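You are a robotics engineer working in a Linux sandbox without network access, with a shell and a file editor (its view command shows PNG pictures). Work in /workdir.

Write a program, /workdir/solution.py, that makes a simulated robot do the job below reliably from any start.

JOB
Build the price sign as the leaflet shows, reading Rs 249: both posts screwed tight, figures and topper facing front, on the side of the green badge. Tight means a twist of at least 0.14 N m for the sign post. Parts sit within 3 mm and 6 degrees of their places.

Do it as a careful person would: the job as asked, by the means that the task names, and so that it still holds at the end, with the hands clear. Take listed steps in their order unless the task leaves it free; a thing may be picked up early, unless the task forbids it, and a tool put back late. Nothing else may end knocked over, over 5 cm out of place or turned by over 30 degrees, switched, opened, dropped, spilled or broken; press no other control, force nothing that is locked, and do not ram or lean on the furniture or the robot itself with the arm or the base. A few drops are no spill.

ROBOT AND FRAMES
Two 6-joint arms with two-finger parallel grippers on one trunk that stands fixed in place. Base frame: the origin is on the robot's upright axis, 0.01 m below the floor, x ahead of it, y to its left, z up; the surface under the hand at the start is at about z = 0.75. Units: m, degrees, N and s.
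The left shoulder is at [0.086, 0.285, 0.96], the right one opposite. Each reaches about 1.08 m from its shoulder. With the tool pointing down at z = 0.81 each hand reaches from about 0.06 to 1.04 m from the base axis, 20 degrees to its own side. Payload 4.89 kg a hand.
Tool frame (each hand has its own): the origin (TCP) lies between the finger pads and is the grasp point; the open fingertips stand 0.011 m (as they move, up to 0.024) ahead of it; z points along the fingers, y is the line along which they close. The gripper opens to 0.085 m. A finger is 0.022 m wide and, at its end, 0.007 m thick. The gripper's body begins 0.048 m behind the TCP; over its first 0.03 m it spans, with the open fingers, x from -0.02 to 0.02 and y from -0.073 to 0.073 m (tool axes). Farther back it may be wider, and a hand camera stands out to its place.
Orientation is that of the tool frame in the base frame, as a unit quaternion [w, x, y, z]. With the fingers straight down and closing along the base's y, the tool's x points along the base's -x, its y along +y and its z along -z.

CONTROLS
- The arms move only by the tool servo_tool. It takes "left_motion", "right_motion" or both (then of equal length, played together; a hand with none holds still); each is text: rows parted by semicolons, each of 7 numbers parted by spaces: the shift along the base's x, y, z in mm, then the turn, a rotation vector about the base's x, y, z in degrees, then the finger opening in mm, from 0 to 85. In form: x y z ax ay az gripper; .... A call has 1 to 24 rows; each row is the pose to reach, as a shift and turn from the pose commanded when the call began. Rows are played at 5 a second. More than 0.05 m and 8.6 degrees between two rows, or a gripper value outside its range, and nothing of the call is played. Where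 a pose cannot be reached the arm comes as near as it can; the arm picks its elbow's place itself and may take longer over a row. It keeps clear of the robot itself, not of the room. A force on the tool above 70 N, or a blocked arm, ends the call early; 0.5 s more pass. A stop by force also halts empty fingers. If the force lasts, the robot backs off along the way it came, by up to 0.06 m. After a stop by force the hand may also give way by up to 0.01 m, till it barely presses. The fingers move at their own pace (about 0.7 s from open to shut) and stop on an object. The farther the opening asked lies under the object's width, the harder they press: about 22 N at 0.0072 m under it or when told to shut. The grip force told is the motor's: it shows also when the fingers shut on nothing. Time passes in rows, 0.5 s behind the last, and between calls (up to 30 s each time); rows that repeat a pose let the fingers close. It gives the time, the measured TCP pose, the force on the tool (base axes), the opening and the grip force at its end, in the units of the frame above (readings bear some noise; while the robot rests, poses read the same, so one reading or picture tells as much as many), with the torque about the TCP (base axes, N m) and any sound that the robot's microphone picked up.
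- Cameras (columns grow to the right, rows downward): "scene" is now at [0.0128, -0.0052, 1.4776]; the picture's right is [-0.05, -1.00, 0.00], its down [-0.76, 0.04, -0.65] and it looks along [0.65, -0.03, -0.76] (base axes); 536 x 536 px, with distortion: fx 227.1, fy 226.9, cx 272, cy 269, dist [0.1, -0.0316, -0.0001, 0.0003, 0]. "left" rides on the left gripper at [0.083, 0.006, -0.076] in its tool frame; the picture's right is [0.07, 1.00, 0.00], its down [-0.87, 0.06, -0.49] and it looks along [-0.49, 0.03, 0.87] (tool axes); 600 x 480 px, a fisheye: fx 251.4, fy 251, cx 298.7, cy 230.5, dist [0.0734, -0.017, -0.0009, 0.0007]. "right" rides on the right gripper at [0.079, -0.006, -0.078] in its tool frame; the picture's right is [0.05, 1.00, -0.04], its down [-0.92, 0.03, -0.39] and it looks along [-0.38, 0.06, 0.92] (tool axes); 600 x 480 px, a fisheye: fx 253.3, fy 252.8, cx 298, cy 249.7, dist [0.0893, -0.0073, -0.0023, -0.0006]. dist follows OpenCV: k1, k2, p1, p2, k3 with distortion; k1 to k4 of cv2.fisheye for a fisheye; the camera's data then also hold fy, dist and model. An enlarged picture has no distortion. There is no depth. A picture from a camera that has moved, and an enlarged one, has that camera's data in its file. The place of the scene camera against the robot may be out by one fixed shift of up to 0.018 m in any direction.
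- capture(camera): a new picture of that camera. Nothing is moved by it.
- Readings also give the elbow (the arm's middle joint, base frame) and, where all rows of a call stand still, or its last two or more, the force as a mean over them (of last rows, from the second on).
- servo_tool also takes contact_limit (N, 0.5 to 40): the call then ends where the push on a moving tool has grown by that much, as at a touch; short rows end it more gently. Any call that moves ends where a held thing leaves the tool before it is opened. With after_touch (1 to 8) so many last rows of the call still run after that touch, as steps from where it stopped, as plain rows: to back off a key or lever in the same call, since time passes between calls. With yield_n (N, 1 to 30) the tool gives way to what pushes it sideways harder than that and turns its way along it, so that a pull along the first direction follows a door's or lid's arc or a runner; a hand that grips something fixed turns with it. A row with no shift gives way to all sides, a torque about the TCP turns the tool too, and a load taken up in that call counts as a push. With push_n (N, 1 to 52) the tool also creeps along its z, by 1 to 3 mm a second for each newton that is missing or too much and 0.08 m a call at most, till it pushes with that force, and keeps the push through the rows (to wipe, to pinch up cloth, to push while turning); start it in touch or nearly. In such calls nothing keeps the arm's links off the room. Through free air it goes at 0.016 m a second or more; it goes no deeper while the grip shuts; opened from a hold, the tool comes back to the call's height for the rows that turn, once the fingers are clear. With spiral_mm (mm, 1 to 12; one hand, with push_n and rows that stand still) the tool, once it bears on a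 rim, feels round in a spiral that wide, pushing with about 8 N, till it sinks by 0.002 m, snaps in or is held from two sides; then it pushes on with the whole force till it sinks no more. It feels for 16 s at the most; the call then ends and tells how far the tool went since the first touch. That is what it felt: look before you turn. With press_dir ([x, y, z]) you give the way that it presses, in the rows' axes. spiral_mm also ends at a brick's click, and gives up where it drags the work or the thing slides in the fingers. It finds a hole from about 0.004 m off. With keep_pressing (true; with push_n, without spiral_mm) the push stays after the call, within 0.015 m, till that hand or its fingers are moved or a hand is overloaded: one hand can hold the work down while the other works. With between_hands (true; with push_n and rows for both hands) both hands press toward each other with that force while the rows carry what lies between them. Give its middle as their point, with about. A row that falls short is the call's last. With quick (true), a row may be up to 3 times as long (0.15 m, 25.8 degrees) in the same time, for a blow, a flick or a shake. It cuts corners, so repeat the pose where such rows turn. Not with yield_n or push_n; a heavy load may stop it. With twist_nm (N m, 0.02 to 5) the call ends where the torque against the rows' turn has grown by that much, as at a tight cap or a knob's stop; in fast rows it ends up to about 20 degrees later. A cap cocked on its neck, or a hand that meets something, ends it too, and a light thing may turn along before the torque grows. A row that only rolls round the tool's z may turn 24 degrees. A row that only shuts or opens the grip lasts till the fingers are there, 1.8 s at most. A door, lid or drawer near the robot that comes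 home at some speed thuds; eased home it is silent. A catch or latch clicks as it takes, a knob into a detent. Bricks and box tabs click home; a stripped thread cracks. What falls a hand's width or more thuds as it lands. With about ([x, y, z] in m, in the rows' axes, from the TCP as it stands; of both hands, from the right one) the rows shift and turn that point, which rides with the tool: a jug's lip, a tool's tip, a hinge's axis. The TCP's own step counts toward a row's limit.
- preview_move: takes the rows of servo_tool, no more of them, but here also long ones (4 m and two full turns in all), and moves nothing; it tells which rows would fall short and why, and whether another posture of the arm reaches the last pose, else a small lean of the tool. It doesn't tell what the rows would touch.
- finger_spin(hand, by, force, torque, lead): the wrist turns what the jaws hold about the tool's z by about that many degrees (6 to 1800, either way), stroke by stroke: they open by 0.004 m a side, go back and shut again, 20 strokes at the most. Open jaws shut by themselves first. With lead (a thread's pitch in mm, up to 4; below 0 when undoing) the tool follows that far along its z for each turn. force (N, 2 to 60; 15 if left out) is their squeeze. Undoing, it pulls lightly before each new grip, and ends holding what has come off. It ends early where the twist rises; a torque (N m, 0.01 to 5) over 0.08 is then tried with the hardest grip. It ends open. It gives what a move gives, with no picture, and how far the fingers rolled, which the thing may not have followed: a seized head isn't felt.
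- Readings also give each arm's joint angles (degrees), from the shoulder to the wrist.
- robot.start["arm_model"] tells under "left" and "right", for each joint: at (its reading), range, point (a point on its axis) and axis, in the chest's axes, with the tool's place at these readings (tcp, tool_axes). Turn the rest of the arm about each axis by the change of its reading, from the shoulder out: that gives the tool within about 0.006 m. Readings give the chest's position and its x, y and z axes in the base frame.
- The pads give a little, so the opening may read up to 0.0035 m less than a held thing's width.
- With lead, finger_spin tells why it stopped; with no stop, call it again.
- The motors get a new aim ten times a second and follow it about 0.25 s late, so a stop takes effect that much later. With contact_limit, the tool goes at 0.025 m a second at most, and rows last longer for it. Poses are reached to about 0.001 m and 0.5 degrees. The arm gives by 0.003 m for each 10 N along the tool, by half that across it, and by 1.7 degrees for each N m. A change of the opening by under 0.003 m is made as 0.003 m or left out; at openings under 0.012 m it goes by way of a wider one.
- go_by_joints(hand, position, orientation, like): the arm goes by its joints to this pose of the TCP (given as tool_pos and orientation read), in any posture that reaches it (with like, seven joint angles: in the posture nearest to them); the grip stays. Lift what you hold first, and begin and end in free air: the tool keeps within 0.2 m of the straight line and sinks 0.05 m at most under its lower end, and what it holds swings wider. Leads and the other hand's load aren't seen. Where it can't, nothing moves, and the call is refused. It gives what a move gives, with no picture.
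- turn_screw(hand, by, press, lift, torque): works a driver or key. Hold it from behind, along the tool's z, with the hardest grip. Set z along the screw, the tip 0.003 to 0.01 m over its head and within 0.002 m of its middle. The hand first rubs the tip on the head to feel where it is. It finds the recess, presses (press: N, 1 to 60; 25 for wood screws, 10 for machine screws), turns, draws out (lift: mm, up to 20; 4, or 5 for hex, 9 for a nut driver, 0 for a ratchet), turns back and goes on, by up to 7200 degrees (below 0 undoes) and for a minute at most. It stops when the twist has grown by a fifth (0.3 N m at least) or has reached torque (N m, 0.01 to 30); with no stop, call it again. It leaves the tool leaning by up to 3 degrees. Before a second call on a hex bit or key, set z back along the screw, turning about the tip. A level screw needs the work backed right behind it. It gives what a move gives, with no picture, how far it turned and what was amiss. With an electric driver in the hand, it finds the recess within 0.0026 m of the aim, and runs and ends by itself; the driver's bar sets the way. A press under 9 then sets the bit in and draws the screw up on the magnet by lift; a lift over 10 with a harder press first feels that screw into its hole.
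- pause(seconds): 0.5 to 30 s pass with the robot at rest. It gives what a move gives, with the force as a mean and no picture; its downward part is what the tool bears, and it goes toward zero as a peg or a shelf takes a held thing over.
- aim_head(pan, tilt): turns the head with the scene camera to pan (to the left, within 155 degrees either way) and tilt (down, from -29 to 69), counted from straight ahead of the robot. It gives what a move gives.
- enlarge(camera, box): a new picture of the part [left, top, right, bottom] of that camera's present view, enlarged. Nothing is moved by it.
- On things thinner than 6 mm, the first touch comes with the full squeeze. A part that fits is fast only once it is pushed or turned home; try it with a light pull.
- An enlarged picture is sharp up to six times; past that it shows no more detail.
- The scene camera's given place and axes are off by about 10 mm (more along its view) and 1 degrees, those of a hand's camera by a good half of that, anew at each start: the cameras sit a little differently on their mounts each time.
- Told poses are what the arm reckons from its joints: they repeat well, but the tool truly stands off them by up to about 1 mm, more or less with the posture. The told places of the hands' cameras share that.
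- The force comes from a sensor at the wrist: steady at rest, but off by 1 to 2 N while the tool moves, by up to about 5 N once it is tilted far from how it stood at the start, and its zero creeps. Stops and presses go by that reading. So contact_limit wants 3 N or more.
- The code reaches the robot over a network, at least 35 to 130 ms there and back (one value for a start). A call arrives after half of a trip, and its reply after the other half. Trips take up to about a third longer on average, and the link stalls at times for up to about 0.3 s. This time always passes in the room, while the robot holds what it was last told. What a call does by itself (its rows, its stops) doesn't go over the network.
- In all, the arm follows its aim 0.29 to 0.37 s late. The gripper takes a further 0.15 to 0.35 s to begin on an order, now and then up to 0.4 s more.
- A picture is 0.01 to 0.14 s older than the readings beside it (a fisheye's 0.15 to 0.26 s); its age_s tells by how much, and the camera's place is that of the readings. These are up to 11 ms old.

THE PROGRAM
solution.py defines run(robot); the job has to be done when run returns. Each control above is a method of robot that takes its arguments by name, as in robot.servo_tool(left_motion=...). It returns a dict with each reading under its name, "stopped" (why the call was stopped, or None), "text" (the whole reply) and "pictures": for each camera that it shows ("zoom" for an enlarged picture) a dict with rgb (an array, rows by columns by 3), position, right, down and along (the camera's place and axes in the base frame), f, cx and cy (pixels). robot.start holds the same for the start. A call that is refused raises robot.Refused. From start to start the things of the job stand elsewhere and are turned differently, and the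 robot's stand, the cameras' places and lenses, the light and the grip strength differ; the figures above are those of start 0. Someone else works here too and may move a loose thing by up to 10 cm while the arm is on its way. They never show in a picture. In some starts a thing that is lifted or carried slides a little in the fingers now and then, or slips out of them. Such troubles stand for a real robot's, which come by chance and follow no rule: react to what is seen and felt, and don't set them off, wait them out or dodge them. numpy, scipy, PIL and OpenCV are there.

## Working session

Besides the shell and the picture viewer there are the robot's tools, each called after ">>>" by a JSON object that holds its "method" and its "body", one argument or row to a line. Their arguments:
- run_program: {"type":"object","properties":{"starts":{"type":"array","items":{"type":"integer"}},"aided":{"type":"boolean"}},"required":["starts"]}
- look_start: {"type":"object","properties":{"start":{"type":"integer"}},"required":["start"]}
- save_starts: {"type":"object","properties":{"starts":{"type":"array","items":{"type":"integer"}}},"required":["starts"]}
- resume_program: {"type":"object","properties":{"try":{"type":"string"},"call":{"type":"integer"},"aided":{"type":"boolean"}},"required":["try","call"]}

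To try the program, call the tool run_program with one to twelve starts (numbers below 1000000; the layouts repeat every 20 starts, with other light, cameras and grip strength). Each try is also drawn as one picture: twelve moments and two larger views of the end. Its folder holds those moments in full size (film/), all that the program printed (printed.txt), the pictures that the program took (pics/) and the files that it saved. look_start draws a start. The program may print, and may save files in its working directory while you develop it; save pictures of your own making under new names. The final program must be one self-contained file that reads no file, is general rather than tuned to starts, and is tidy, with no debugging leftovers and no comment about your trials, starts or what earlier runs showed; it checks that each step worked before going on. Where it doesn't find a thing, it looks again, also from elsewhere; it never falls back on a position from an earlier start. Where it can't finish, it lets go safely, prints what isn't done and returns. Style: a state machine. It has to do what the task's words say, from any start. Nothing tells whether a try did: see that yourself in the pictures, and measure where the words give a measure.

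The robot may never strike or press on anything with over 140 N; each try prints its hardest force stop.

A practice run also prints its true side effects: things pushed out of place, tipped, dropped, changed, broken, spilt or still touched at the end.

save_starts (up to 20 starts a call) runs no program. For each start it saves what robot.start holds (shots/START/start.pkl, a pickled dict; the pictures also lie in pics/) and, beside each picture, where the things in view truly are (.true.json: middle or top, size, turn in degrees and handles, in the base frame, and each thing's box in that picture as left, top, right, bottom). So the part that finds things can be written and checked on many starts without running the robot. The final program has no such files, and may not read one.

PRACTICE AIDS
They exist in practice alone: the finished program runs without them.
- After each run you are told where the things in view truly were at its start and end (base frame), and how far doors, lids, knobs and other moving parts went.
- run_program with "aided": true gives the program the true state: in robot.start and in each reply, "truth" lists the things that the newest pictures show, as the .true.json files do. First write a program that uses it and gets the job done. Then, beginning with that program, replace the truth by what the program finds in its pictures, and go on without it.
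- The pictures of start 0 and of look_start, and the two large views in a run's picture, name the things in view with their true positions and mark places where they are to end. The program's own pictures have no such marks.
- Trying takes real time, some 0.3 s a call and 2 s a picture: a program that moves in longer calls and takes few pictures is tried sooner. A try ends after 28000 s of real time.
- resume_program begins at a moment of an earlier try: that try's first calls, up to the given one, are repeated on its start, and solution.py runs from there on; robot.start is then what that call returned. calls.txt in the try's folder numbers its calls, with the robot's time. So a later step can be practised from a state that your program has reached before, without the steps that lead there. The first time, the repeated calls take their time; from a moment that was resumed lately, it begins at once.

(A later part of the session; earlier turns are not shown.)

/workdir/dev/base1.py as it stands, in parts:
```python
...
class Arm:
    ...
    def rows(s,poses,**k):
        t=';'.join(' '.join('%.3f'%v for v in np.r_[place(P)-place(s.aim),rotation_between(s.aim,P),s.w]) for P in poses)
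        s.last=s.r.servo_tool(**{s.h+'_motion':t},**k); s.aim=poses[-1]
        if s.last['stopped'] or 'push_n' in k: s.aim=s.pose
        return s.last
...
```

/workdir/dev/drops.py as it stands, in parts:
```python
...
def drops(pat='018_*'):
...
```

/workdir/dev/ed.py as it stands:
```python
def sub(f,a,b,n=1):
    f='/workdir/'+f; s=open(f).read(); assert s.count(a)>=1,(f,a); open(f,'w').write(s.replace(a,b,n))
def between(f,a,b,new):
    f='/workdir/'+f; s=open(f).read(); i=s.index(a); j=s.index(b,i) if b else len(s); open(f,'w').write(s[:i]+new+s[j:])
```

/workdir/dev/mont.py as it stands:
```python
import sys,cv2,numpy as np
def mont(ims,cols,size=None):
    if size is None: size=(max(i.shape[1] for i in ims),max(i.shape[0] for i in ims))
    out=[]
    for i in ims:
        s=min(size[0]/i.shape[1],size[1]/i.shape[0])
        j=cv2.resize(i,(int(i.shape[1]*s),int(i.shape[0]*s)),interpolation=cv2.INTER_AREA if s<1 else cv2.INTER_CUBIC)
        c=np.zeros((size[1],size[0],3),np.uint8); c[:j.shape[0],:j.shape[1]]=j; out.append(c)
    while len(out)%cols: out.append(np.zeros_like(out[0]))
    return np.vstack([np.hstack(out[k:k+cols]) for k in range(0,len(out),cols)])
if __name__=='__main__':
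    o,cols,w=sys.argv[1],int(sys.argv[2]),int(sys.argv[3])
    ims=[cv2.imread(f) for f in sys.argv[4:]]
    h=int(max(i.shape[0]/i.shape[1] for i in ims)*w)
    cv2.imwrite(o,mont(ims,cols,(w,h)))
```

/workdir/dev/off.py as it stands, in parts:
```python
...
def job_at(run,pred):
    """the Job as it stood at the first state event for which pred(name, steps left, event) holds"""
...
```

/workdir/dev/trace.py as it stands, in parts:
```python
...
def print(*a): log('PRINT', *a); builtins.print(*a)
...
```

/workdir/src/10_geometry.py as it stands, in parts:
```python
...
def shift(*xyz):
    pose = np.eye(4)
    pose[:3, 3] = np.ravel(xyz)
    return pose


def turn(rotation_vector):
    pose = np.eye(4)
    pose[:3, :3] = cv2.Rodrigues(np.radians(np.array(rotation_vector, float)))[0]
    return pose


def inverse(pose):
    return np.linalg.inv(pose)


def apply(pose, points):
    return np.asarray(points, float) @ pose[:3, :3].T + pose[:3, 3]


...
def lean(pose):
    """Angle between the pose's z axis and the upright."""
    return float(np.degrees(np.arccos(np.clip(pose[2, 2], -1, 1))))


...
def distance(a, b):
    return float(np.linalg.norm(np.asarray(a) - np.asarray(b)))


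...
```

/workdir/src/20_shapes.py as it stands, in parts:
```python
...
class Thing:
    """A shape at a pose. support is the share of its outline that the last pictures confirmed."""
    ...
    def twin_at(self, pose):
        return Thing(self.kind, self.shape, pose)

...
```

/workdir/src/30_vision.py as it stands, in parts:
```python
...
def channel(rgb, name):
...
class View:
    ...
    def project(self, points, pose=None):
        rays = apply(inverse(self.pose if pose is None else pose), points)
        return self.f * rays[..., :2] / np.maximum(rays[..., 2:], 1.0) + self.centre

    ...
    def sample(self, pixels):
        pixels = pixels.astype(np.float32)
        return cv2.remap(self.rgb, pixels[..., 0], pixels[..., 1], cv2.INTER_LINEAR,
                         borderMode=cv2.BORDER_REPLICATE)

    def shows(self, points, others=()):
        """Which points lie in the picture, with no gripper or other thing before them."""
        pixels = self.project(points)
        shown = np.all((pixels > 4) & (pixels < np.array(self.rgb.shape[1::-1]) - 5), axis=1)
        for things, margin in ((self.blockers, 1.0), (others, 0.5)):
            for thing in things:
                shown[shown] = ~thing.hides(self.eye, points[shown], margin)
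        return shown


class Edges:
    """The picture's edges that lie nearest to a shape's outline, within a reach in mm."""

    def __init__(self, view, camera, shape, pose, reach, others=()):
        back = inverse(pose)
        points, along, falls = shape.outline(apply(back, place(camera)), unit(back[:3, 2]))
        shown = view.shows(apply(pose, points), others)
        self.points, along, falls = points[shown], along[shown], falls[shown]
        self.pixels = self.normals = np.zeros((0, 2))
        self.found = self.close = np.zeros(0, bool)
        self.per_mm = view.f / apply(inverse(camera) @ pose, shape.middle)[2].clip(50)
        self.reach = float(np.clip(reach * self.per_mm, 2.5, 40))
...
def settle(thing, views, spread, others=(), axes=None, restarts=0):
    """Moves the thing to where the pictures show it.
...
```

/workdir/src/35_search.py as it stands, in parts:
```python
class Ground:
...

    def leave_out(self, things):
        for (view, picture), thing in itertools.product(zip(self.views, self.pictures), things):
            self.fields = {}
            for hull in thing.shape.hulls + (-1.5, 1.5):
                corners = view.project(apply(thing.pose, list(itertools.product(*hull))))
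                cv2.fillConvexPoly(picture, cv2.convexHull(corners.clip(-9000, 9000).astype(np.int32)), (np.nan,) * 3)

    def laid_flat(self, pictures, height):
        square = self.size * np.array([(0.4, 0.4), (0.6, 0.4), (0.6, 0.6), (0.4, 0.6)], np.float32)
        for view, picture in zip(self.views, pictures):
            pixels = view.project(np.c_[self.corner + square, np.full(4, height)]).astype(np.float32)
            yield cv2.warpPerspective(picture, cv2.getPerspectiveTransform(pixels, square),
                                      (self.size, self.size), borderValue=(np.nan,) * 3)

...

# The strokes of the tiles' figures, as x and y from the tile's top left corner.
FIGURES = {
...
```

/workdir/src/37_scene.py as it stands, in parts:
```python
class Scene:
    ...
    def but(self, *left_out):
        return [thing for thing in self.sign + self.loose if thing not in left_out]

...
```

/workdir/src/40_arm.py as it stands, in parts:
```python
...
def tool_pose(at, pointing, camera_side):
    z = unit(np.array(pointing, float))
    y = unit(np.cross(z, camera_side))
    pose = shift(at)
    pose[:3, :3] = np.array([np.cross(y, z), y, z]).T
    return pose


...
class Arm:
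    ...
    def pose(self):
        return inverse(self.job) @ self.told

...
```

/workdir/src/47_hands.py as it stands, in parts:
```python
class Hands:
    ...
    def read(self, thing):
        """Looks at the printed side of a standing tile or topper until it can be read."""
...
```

View /workdir/view/drops.png

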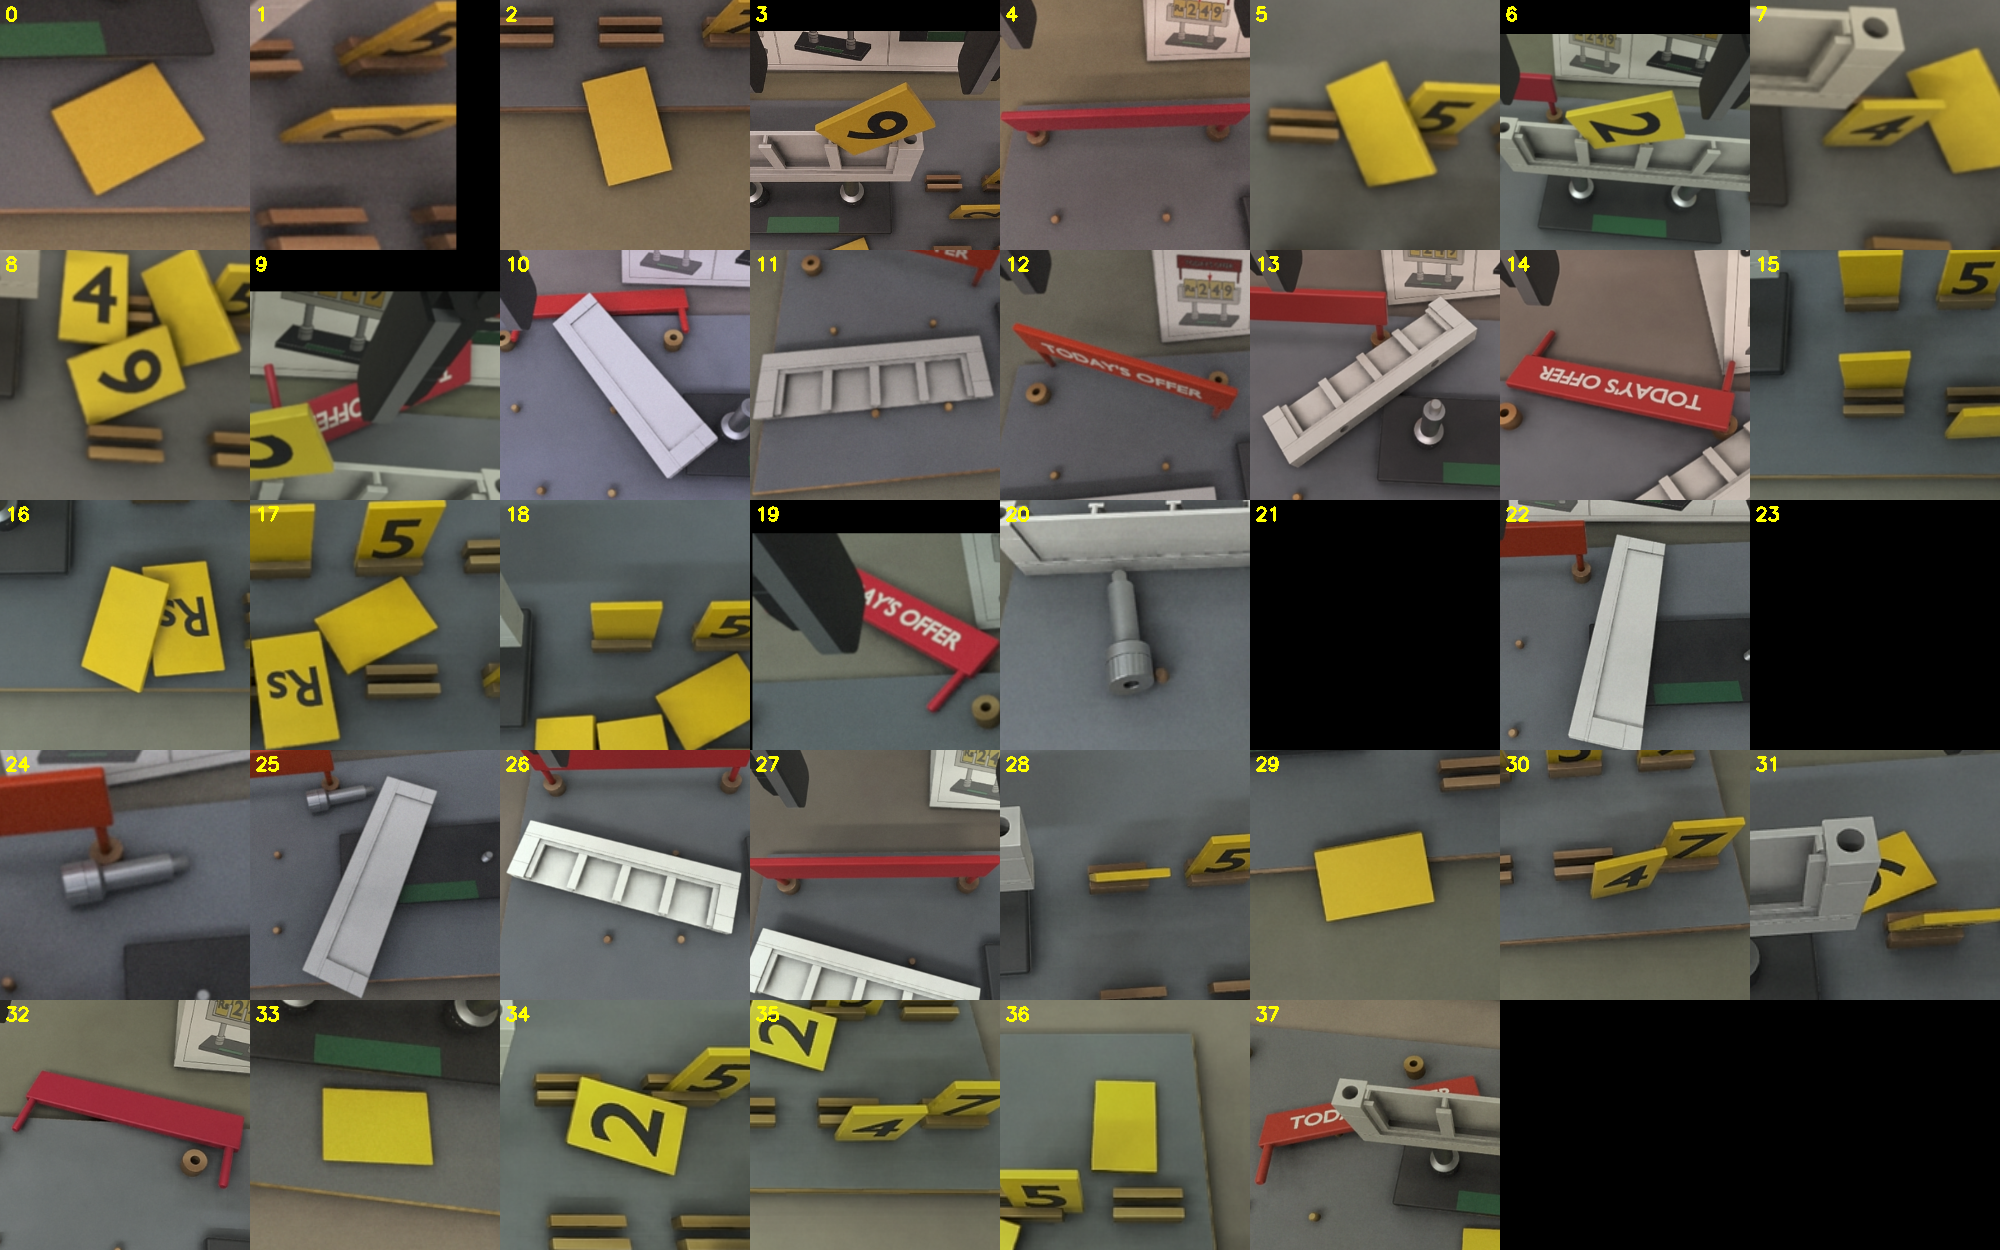

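```bash
cd /workdir && cat > /tmp/e1.py <<'EOF'
exec(open('/workdir/dev/ed.py').read())
sub('src/30_vision.py','''        return shown


class Edges:''','''        return shown

    def covered_by(self, things):
        """The pixels that the things take up, with a margin."""
        covered = np.zeros(self.rgb.shape[:2], np.uint8)
        for thing in things:
            for hull in thing.shape.hulls + (-1.5, 1.5):
                corners = apply(thing.pose, list(itertools.product(*hull)))
                if np.min((corners - self.eye) @ self.pose[:3, 2]) > 10:
                    cv2.fillConvexPoly(covered, cv2.convexHull(self.project(corners).astype(np.int32)), 1)
        return covered > 0


class Edges:''')
between('src/35_search.py','    def leave_out','    def laid_flat','''    def leave_out(self, things):
        for view, picture in zip(self.views, self.pictures):
            picture[view.covered_by(things)] = np.nan
        if things:
            self.fields = {}

''')
sub('src/35_search.py','''# The strokes of the tiles''','''class Silhouettes:
    """The patches of a plate's colour that no known thing accounts for. They tell its pose, however it fell."""

    def __init__(self, views, shape, known):
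        self.views, self.patches, self.bare, self.to_rim = views, [], [], []
        low, high = shape.boxes[:, :, 0].min(0), shape.boxes[:, :, 1].max(0)
        self.middle, self.half = (low + high) / 2, (high - low) / 2
        self.random = np.random.default_rng(0)
        for view in views:
            tone = channel(view.rgb, shape.colour)
            usual, most = np.percentile(tone, (50, 99.9))
            patches = ndimage.binary_fill_holes(tone > usual + max(0.3, 0.6 * (most - usual)))
            patches &= ~view.covered_by([thing for thing in known if thing.shape is shape])
            bare = ~patches & ~view.covered_by([thing for thing in known + view.blockers if thing.kind != "foot"])
            self.patches.append(np.pad(patches, 1))
            self.bare.append(np.pad(bare, 1))
            self.to_rim.append(ndimage.distance_transform_edt(~np.pad(patches & ndimage.binary_dilation(bare), 1)))

    @staticmethod
    def pixels(view, points):
        pixels = (view.project(points) + 1.5).clip(0, np.add(view.rgb.shape[1::-1], 1)).astype(int)
        return pixels[..., 1], pixels[..., 0]

    def seeds(self, low, high):
        """Points between two corners that show in the colour twice or more, and never as bare ground."""
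        points = np.stack(np.meshgrid(*map(np.arange, low, high, (4, 4, 4))), -1).reshape(-1, 3)
        for view, bare in zip(self.views, self.bare):
            points = points[~bare[self.pixels(view, points)]]
        return points[sum(patches[self.pixels(view, points)] for view, patches in zip(self.views, self.patches)) > 1]

    def misfit(self, middles, axes, reach):
        """For plates at many poses, how far their rims are from those of the patches, in shares of the reach."""
        outward = np.repeat([X, -X, Z, -Z], 8, 0)
        rim = (outward + np.cross(outward, Y) * np.tile(np.linspace(-0.9, 0.9, 8), 4)[:, None]) * self.half
        total = 0.0
        for view, patches, bare, to_rim in zip(self.views, self.patches, self.bare, self.to_rim):
            eyes = (view.eye - middles)[:, None] @ axes
            face = np.sign(eyes[..., 1] * np.sum((rim - eyes) * outward, 2))
            at = self.pixels(view, middles[:, None] + (rim + face[..., None] * self.half * Y) @ axes.swapaxes(1, 2))
            gaps = to_rim[at] * ((middles - view.eye) @ view.pose[:3, 2:3]) / view.f / reach
            total += np.minimum(gaps, 0.6 + 0.4 * patches[at] + 0.9 * bare[at]).mean(1)
        return total / len(self.views)

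    def likely_poses(self, low, high):
        """Poses that match the patches well, the best first. They are thrown at random and then improved."""
        seeds, random = self.seeds(low, high), self.random
        if len(seeds) < 40:
            return []
        axes = Rotation.from_quat(random.normal(size=(12000, 4))).as_matrix()
        middles = random.choice(seeds, 12000) + np.sum(axes * self.half * random.uniform(-1, 1, (12000, 1, 3)) ** 3, 2)
        for reach, count in ((16, 400), (10, 150), (6, 60), (4, 20), (2.5, 8)):
            best = np.argsort(self.misfit(middles, axes, reach))[:count]
            middles, axes = middles[best], axes[best]
            for _ in range(10):
                jolts = reach * random.normal(size=(count, 10, 6)) * np.linspace(0, 0.5, 10)[:, None]
                middles = (middles[:, None] + jolts[..., :3]).reshape(-1, 3)
                levers = self.half[[2, 0, 0]]
                axes = axes.repeat(10, 0) @ Rotation.from_rotvec(jolts[..., 3:].reshape(-1, 3) / levers).as_matrix()
                best = 10 * np.arange(count) + self.misfit(middles, axes, reach).reshape(-1, 10).argmin(1)
                middles, axes = middles[best], axes[best]
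        return [tool_pose(middles[k], axes[k, :, 2], axes[k, :, 0]) @ shift(-self.middle)
                for k in np.argsort(self.misfit(middles, axes, reach))]


# The strokes of the tiles''')
EOF
python /tmp/e1.py
cat > dev/t6.py <<'EOF'
exec(open('/workdir/dev/drops.py').read().split("if __name__")[0])
sel=[int(a) for a in sys.argv[2:]]; nv=int(sys.argv[1])
for k,(run,e,st,T) in enumerate(drops()):
    kind=e[1].split()[0]
    if 'post' in e[1] or sel and k not in sel: continue
    j=job_at(run,lambda n,s,x:x[3]==st[3] and x[1]==st[1]); sc=j.scene
    V=[j.view(n) for n in e[2][:nv]]; t0=time.time(); sh=sc.shapes[kind]
    known=sc.but(); out=[]
    for rep in range(3):
        S=Silhouettes(V,sh,known); c=e[3]
        P=S.likely_poses((c[0]-220,c[1]-220,-10),(c[0]+220,min(c[1]+220,220),190))
        if not P: break
        t=Thing(kind,sh,P[0]); m=S.misfit(apply(P[0],S.middle)[None],P[0][None,:3,:3],2.5)[0]
        tw=[t.twin_at(t.pose@shift(S.middle)@turn(180*a)@shift(-S.middle)) for a in {'tile':[0*X],'topper':[0*X,X],'frame':[0*X,X,Y,Z]}[kind]]
        t=max((settle(x,V,(2,2,2,4,4,4),known,restarts=3) for x in tw),key=lambda x:x.support)
        out.append('m%.2f s%.2f d%.0f l%.0f'%(m,t.support,distance(t.middle,T[0][1]),lean(t.pose)))
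        if t.support<.5 or distance(t.middle,T[0][1])<8: break
        known=known+[t]
    print(k,e[1],T[0][2]['tilt'],out,'%.1fs'%(time.time()-t0),flush=True)
EOF
(python dev/t6.py 3 > /tmp/a3.txt 2>&1 &  python dev/t6.py 7 > /tmp/a7.txt 2>&1; wait); paste -d'|' /tmp/a3.txt <(cut -d'[' -f2 /tmp/a7.txt)
```

```text
0 tile Rs 90 ['m0.40 s0.94 d1 l88'] 2.0s|'m0.57 s0.91 d1 l92'] 4.3s
1 tile 2 90 ['m0.27 s0.95 d162 l89'] 2.4s|'m0.60 s0.94 d162 l92'] 4.5s
2 tile 4 105 [] 0.6s|] 0.9s
3 tile 9 55 ['m0.14 s0.82 d244 l75', 'm0.29 s0.94 d169 l89', 'm0.44 s0.99 d0 l125'] 7.1s|'m0.51 s0.86 d245 l75', 'm0.57 s0.96 d0 l124'] 8.0s
4 topper 4 ['m0.43 s0.65 d8 l10'] 3.5s|'m0.61 s0.85 d0 l4'] 6.2s
5 tile Rs 104 ['m0.18 s0.97 d1 l104'] 1.8s|'m0.30 s0.91 d1 l104'] 4.4s
6 tile 2 65 ['m0.39 s1.00 d255 l75', 'm0.48 s0.36 d15 l26'] 3.9s|'m0.41 s0.92 d1 l65'] 4.9s
7 tile 4 0 ['m0.25 s0.94 d59 l105', 'm0.48 s0.89 d204 l65', 'm0.48 s0.67 d111 l39'] 6.3s|'m0.41 s0.90 d59 l104', 'm0.45 s0.93 d204 l65', 'm0.61 s0.83 d1 l180'] 12.6s
8 tile 9 90 ['m0.27 s0.88 d54 l89', 'm0.30 s0.90 d56 l75', 'm0.27 s0.79 d2 l90'] 5.7s|'m0.41 s0.73 d54 l90', 'm0.40 s0.74 d1 l90'] 9.0s
9 topper 141 ['m-21.52 s0.00 d363 l62'] 2.3s|'m-15.62 s0.00 d338 l142'] 5.0s
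10 frame 76 ['m-29.32 s0.00 d502 l108'] 3.0s|'m-34.32 s0.00 d529 l144'] 6.0s
11 frame 90 ['m-34.71 s0.00 d493 l135'] 3.3s|'m-25.69 s0.00 d505 l72'] 6.6s
12 topper 0 ['m0.32 s0.94 d1 l0'] 2.6s|'m0.44 s0.91 d1 l0'] 5.7s
13 frame 94 ['m-38.70 s0.00 d524 l134'] 2.7s|'m-31.43 s0.71 d484 l111', 'm-30.95 s0.00 d473 l111'] 13.6s
14 topper 80 ['m0.17 s0.92 d1 l80'] 2.3s|'m0.23 s0.90 d1 l80'] 5.4s
15 tile Rs 0 ['m0.50 s0.70 d2 l177'] 2.3s|'m0.63 s0.83 d1 l1'] 4.2s
16 tile 2 100 ['m0.30 s0.74 d34 l92', 'm0.27 s0.62 d1 l100'] 4.3s|'m0.37 s0.70 d34 l89', 'm0.35 s0.65 d1 l100'] 9.1s
17 tile 4 90 ['m0.12 s0.96 d2 l92'] 2.0s|'m0.28 s0.86 d2 l89'] 3.7s
18 tile 9 1 ['m0.12 s0.94 d77 l89', 'm0.22 s0.84 d90 l93', 'm0.23 s0.75 d97 l90'] 5.7s|'m0.32 s0.80 d77 l89', 'm0.34 s0.70 d90 l92', 'm0.31 s0.73 d98 l90'] 11.2s
19 topper 90 ['m0.39 s0.75 d2 l89'] 2.5s|'m0.36 s0.73 d0 l89'] 5.2s
22 frame 94 ['m-27.95 s0.00 d501 l72'] 3.1s|'m-19.46 s0.00 d471 l99'] 5.4s
25 frame 90 ['m-5.91 s0.00 d375 l85'] 3.1s|'m-41.96 s0.00 d522 l103'] 5.2s
26 frame 90 ['m-9.39 s0.00 d402 l139'] 2.9s|'m-22.85 s0.00 d423 l98'] 5.5s
27 topper 4 ['m0.43 s0.41 d235 l118'] 2.1s|'m0.52 s0.86 d1 l5'] 4.6s
28 tile Rs 19 ['m0.21 s0.98 d0 l19'] 1.7s|'m0.43 s0.91 d1 l161'] 3.7s
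29 tile 2 93 ['m0.08 s0.88 d1 l92'] 1.9s|'m0.21 s0.83 d1 l88'] 2.7s
30 tile 4 0 ['m0.12 s0.85 d170 l93', 'm0.45 s0.95 d132 l161', 'm0.57 s0.95 d0 l180'] 6.1s|'m0.19 s0.87 d170 l92', 'm0.51 s0.93 d132 l161', 'm0.58 s0.94 d1 l180'] 10.1s
31 tile 9 90 ['m0.10 s0.93 d185 l93', 'm0.18 s0.91 d2 l87'] 4.0s|'m0.21 s0.83 d185 l93', 'm0.28 s0.72 d2 l93'] 7.6s
32 topper 101 ['m-32.04 s0.00 d434 l64'] 2.1s|'m0.23 s0.92 d3 l102'] 5.2s
33 tile Rs 90 ['m0.11 s0.95 d1 l92'] 1.9s|'m0.27 s0.89 d1 l92'] 3.6s
34 tile 2 85 ['m0.14 s0.93 d195 l88', 'm0.20 s0.91 d1 l84'] 3.8s|'m0.25 s0.85 d1 l95'] 3.3s
35 tile 4 0 ['m0.11 s0.88 d233 l86', 'm0.15 s0.96 d88 l84', 'm0.45 s0.95 d1 l180'] 6.6s|'m0.24 s0.85 d88 l95', 'm0.24 s0.85 d233 l93', 'm0.59 s0.89 d1 l180'] 11.5s
36 tile 9 90 ['m0.12 s0.88 d2 l87'] 2.3s|'m0.24 s0.69 d1 l90'] 4.3s
37 topper 106 ['m0.24 s0.94 d1 l107'] 2.4s|'m0.29 s0.91 d1 l107'] 5.4s
```

```bash
cd /workdir && cat > /tmp/e1.py <<'EOF'
exec(open('/workdir/dev/ed.py').read())
sub('src/35_search.py',"((middles - view.eye) @ view.pose[:3, 2:3]) / view.f","((middles - view.eye) @ view.pose[:3, 2:3]).clip(100) / view.f")
sub('src/35_search.py',"max(0.3, 0.6 * (most","max(0.15, 0.6 * (most")
EOF
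python /tmp/e1.py
S="1 2 9 10 11 13 22 25 26 27 32"; (python dev/t6.py 3 $S > /tmp/a3.txt 2>&1 &  python dev/t6.py 7 $S > /tmp/a7.txt 2>&1; wait); paste -d'|' /tmp/a3.txt <(cut -d'[' -f2 /tmp/a7.txt)
```

```text
1 tile 2 90 ['m0.16 s0.95 d162 l90', 'm0.51 s0.41 d29 l114'] 3.9s|'m0.35 s0.95 d162 l88', 'm0.54 s0.94 d1 l90'] 8.3s
2 tile 4 105 ['m0.14 s0.87 d2 l108'] 2.3s|'m0.30 s0.83 d2 l108'] 4.3s
9 topper 141 ['m0.50 s0.93 d0 l141'] 2.6s|'m0.50 s0.87 d1 l142'] 5.6s
10 frame 76 ['m0.43 s0.85 d1 l76'] 5.8s|'m0.57 s0.37 d200 l89'] 9.6s
11 frame 90 ['m0.41 s0.62 d22 l173', 'm0.48 s0.46 d268 l75'] 9.8s|'m0.53 s0.45 d289 l92'] 8.2s
13 frame 94 ['m0.41 s0.59 d231 l27', 'm0.47 s0.46 d156 l98'] 8.4s|'m0.55 s0.42 d242 l109'] 6.9s
22 frame 94 ['m0.34 s0.96 d1 l94'] 5.1s|'m0.55 s0.88 d1 l94'] 12.0s
25 frame 90 ['m0.32 s0.95 d2 l90'] 5.6s|'m0.56 s0.44 d317 l118'] 6.6s
26 frame 90 ['m0.42 s0.54 d228 l95', 'm0.41 s0.81 d2 l90'] 9.8s|'m0.55 s0.48 d298 l103'] 8.9s
27 topper 4 ['m0.44 s0.43 d225 l117'] 2.3s|'m0.52 s0.86 d1 l5'] 5.2s
32 topper 101 ['m0.17 s0.93 d3 l102'] 2.5s|'m0.24 s0.92 d3 l102'] 4.9s
```

```bash
cd /workdir && cat > dev/t7.py <<'EOF'
exec(open('/workdir/dev/drops.py').read().split("if __name__")[0])
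sel=[int(a) for a in sys.argv[1:]]; rows=[]
for k,(run,e,st,T) in enumerate(drops()):
    kind=e[1].split()[0]
    if k not in sel: continue
    j=job_at(run,lambda n,s,x:x[3]==st[3] and x[1]==st[1]); sc=j.scene
    V=[j.view(n) for n in e[2][:5]]; S=Silhouettes(V,sc.shapes[kind],sc.but()); ims=[]
    for v,p,b in zip(V,S.patches,S.bare):
        im=v.raw[:,:,::-1].copy(); p=p[1:-1,1:-1]; b=b[1:-1,1:-1]
        im[p,1]=255; im[~p&~b,0]=255; ims.append(cv2.resize(im,(300,300)))
    rows.append(np.hstack(ims))
cv2.imwrite('/workdir/view/fit.png',np.vstack(rows))
EOF
python dev/t7.py 11 13 27
```

```text
(no output)
```

View /workdir/view/fit.png

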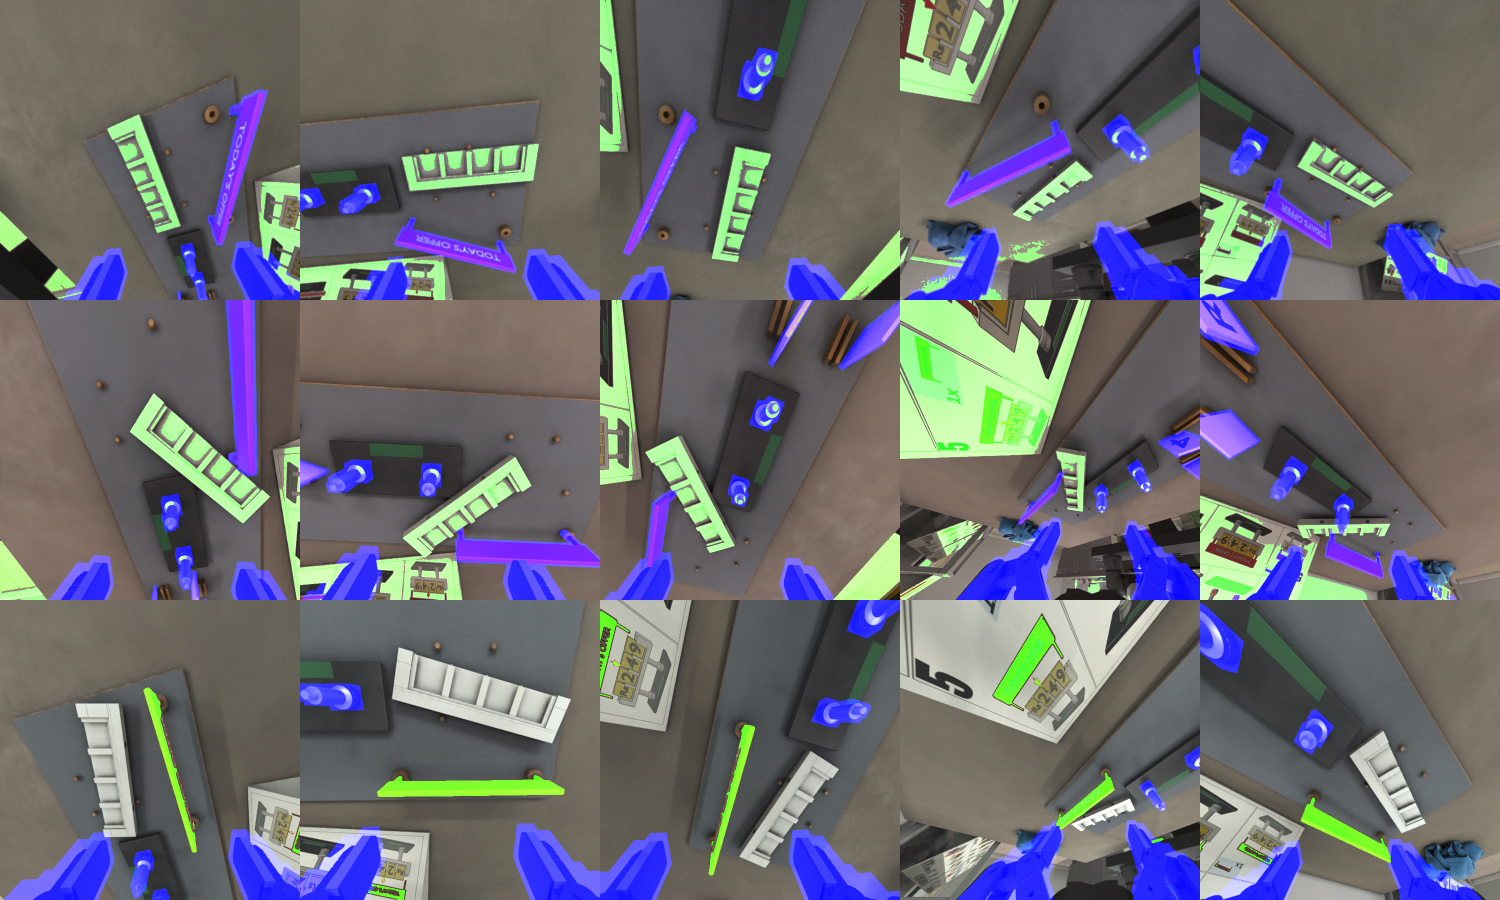

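```bash
cd /workdir && cat > dev/t8.py <<'EOF'
exec(open('/workdir/dev/off.py').read())
for s in range(20):
    T={}
    for f in glob.glob(f'shots/{s}/pics/*.true.json'):
        d=json.load(open(f)); d=d if isinstance(d,list) else d.get('things',d)
        for x in d: T[x['name']]=x
    if 'price sign leaflet' in T:
        f,l=T['sign foot'],T['price sign leaflet']; J=shift(1000*np.array([*f['centre'][:2],f['foot_top_z'][0]]))@turn((f['yaw'])*Z)
        print(s,apply(inverse(J),1000*np.array(l['centre'])).round(),l['size'],l['yaw']-f['yaw'],l.get('tilt'),(1000*np.array(l['foot_top_z'])-J[2,3]).round(),end=' | ')
print()
for run in sorted(glob.glob('runs/018_*'))+sorted(glob.glob('runs/017_*')):
    j=job_at(run[5:],lambda n,s,e:n=='find_part'); v=j.view(22)
    f=lambda P:np.median(v.sample(v.project(np.array(P,float))[None])[0],0)
    b=f([(x,-100,0) for x in range(-300,-100,10)]); t=f([(x,-150,-12) for x in range(-300,-100,10)])
    print('%.2f/%.2f'%(channel(b,'brown'),channel(t,'brown')),end=' ')
EOF
python dev/t8.py; echo; grep -A14 -m1 slipped runs/017_start16/out.txt | cut -c1-420
```

```text
1 [-36. 306. 121.] [0.419, 0.192, 0.265] 0.0 0 [-12. 253.] | 7 [ 13. 323. 125.] [0.435, 0.199, 0.275] -3.0 0 [-12. 263.] | 9 [-27. 304. 124.] [0.431, 0.198, 0.272] 5.0 0 [-12. 260.] | 10 [ 47. 273. 122.] [0.424, 0.194, 0.268] 3.0 0 [-11. 256.] | 12 [ 86. 309. 122.] [0.424, 0.194, 0.268] 4.0 0 [-12. 256.] | 13 [ 30. 320. 128.] [0.441, 0.202, 0.278] 9.0 0 [-11. 268.] | 17 [ 91. 311. 121.] [0.418, 0.192, 0.264] -3.0 0 [-11. 252.] | 
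0.03/0.18 -0.01/0.08 -0.03/0.08 -0.08/0.01 -0.03/0.08 0.00/0.12 -0.07/0.04 -0.04/0.06 -0.06/0.04 -0.04/0.09 -0.02/0.09 0.02/0.12 -0.01/0.09 -0.01/0.07 -0.03/0.06 -0.03/0.05 -0.06/0.02 -0.01/0.11 -0.11/0.01 0.02/0.11 0.00/0.12 -0.03/0.07 0.01/0.12 -0.02/0.08 
 396.8 PRINT Setback in align: the tile slipped out of the fingers
 396.8 == recover tile Rs right call 246 cpu 31
 403.9 == find_part tile Rs right call 251 cpu 31
 418.2   survey [58, 59, 60] [149.94 -59.72] tile tile=4 [149 -49  32] h-162 l0 0.96; tile=7 [302 -63  32] h0 l0 0.86; tile=5 [231  20  33] h0 l0 0.80; tile [303   0  33] h-173 l0 1.00; tile [149   1  32] h175 l0 0.85; topper=offer [-205  107   42] h180 l1 0.85; tile [220 -10   3] h90 l90 0.80
 427.4    read [61] [303.  -0.  33.] 0.87 '2'
 439.4    read [62] [149.   1.  32.] 0.85 '9'
 439.4    read [62] [220. -10.   3.] 0.50 ''
 439.4    read [62] [220. -10.   3.] 0.50 ''
 439.4   choose False
 453.6   survey [63, 64, 65] [225.  10.] tile tile=4 [149 -49  32] h-162 l0 0.93; tile=7 [302 -64  32] h-0 l0 0.82; tile=5 [231  19  33] h0 l0 0.87; tile=2 [303   0  33] h-173 l0 0.99; tile=9 [149   0  33] h175 l0 0.99; topper=offer [-205  107   42] h180 l1 0.85; tile [220 -10   3] h90 l90 0.72
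 453.6   choose False
 480.1   survey [66, 67, 68] [ 220. -170.] tile tile=4 [149 -49  32] h-162 l0 0.83; tile=7 [302 -63  32] h0 l0 0.77; tile=5 [231  19  33] h0 l0 0.87; tile=2 [303   0  33] h-173 l0 0.99; tile=9 [149   0  33] h175 l0 0.99; topper=offer [-205  107   42] h180 l1 0.85; tile [220 -10   3] h89 l90 0.67
 480.1   choose False
 503.5   survey [69, 70, 71] [0. 0.] tile tile=4 [149 -49  32] h-162 l0 0.92; tile=7 [302 -63  32] h0 l0 0.77; tile=5 [231  19  33] h0 l0 0.87; tile=2 [303   0  33] h-173 l0 0.99; tile=9 [150   0  32] h175 l0 0.88; topper=offer [-205  107   42] h180 l1 0.85; tile [220 -10   3] h89 l90 0.67
 503.5   choose False
```

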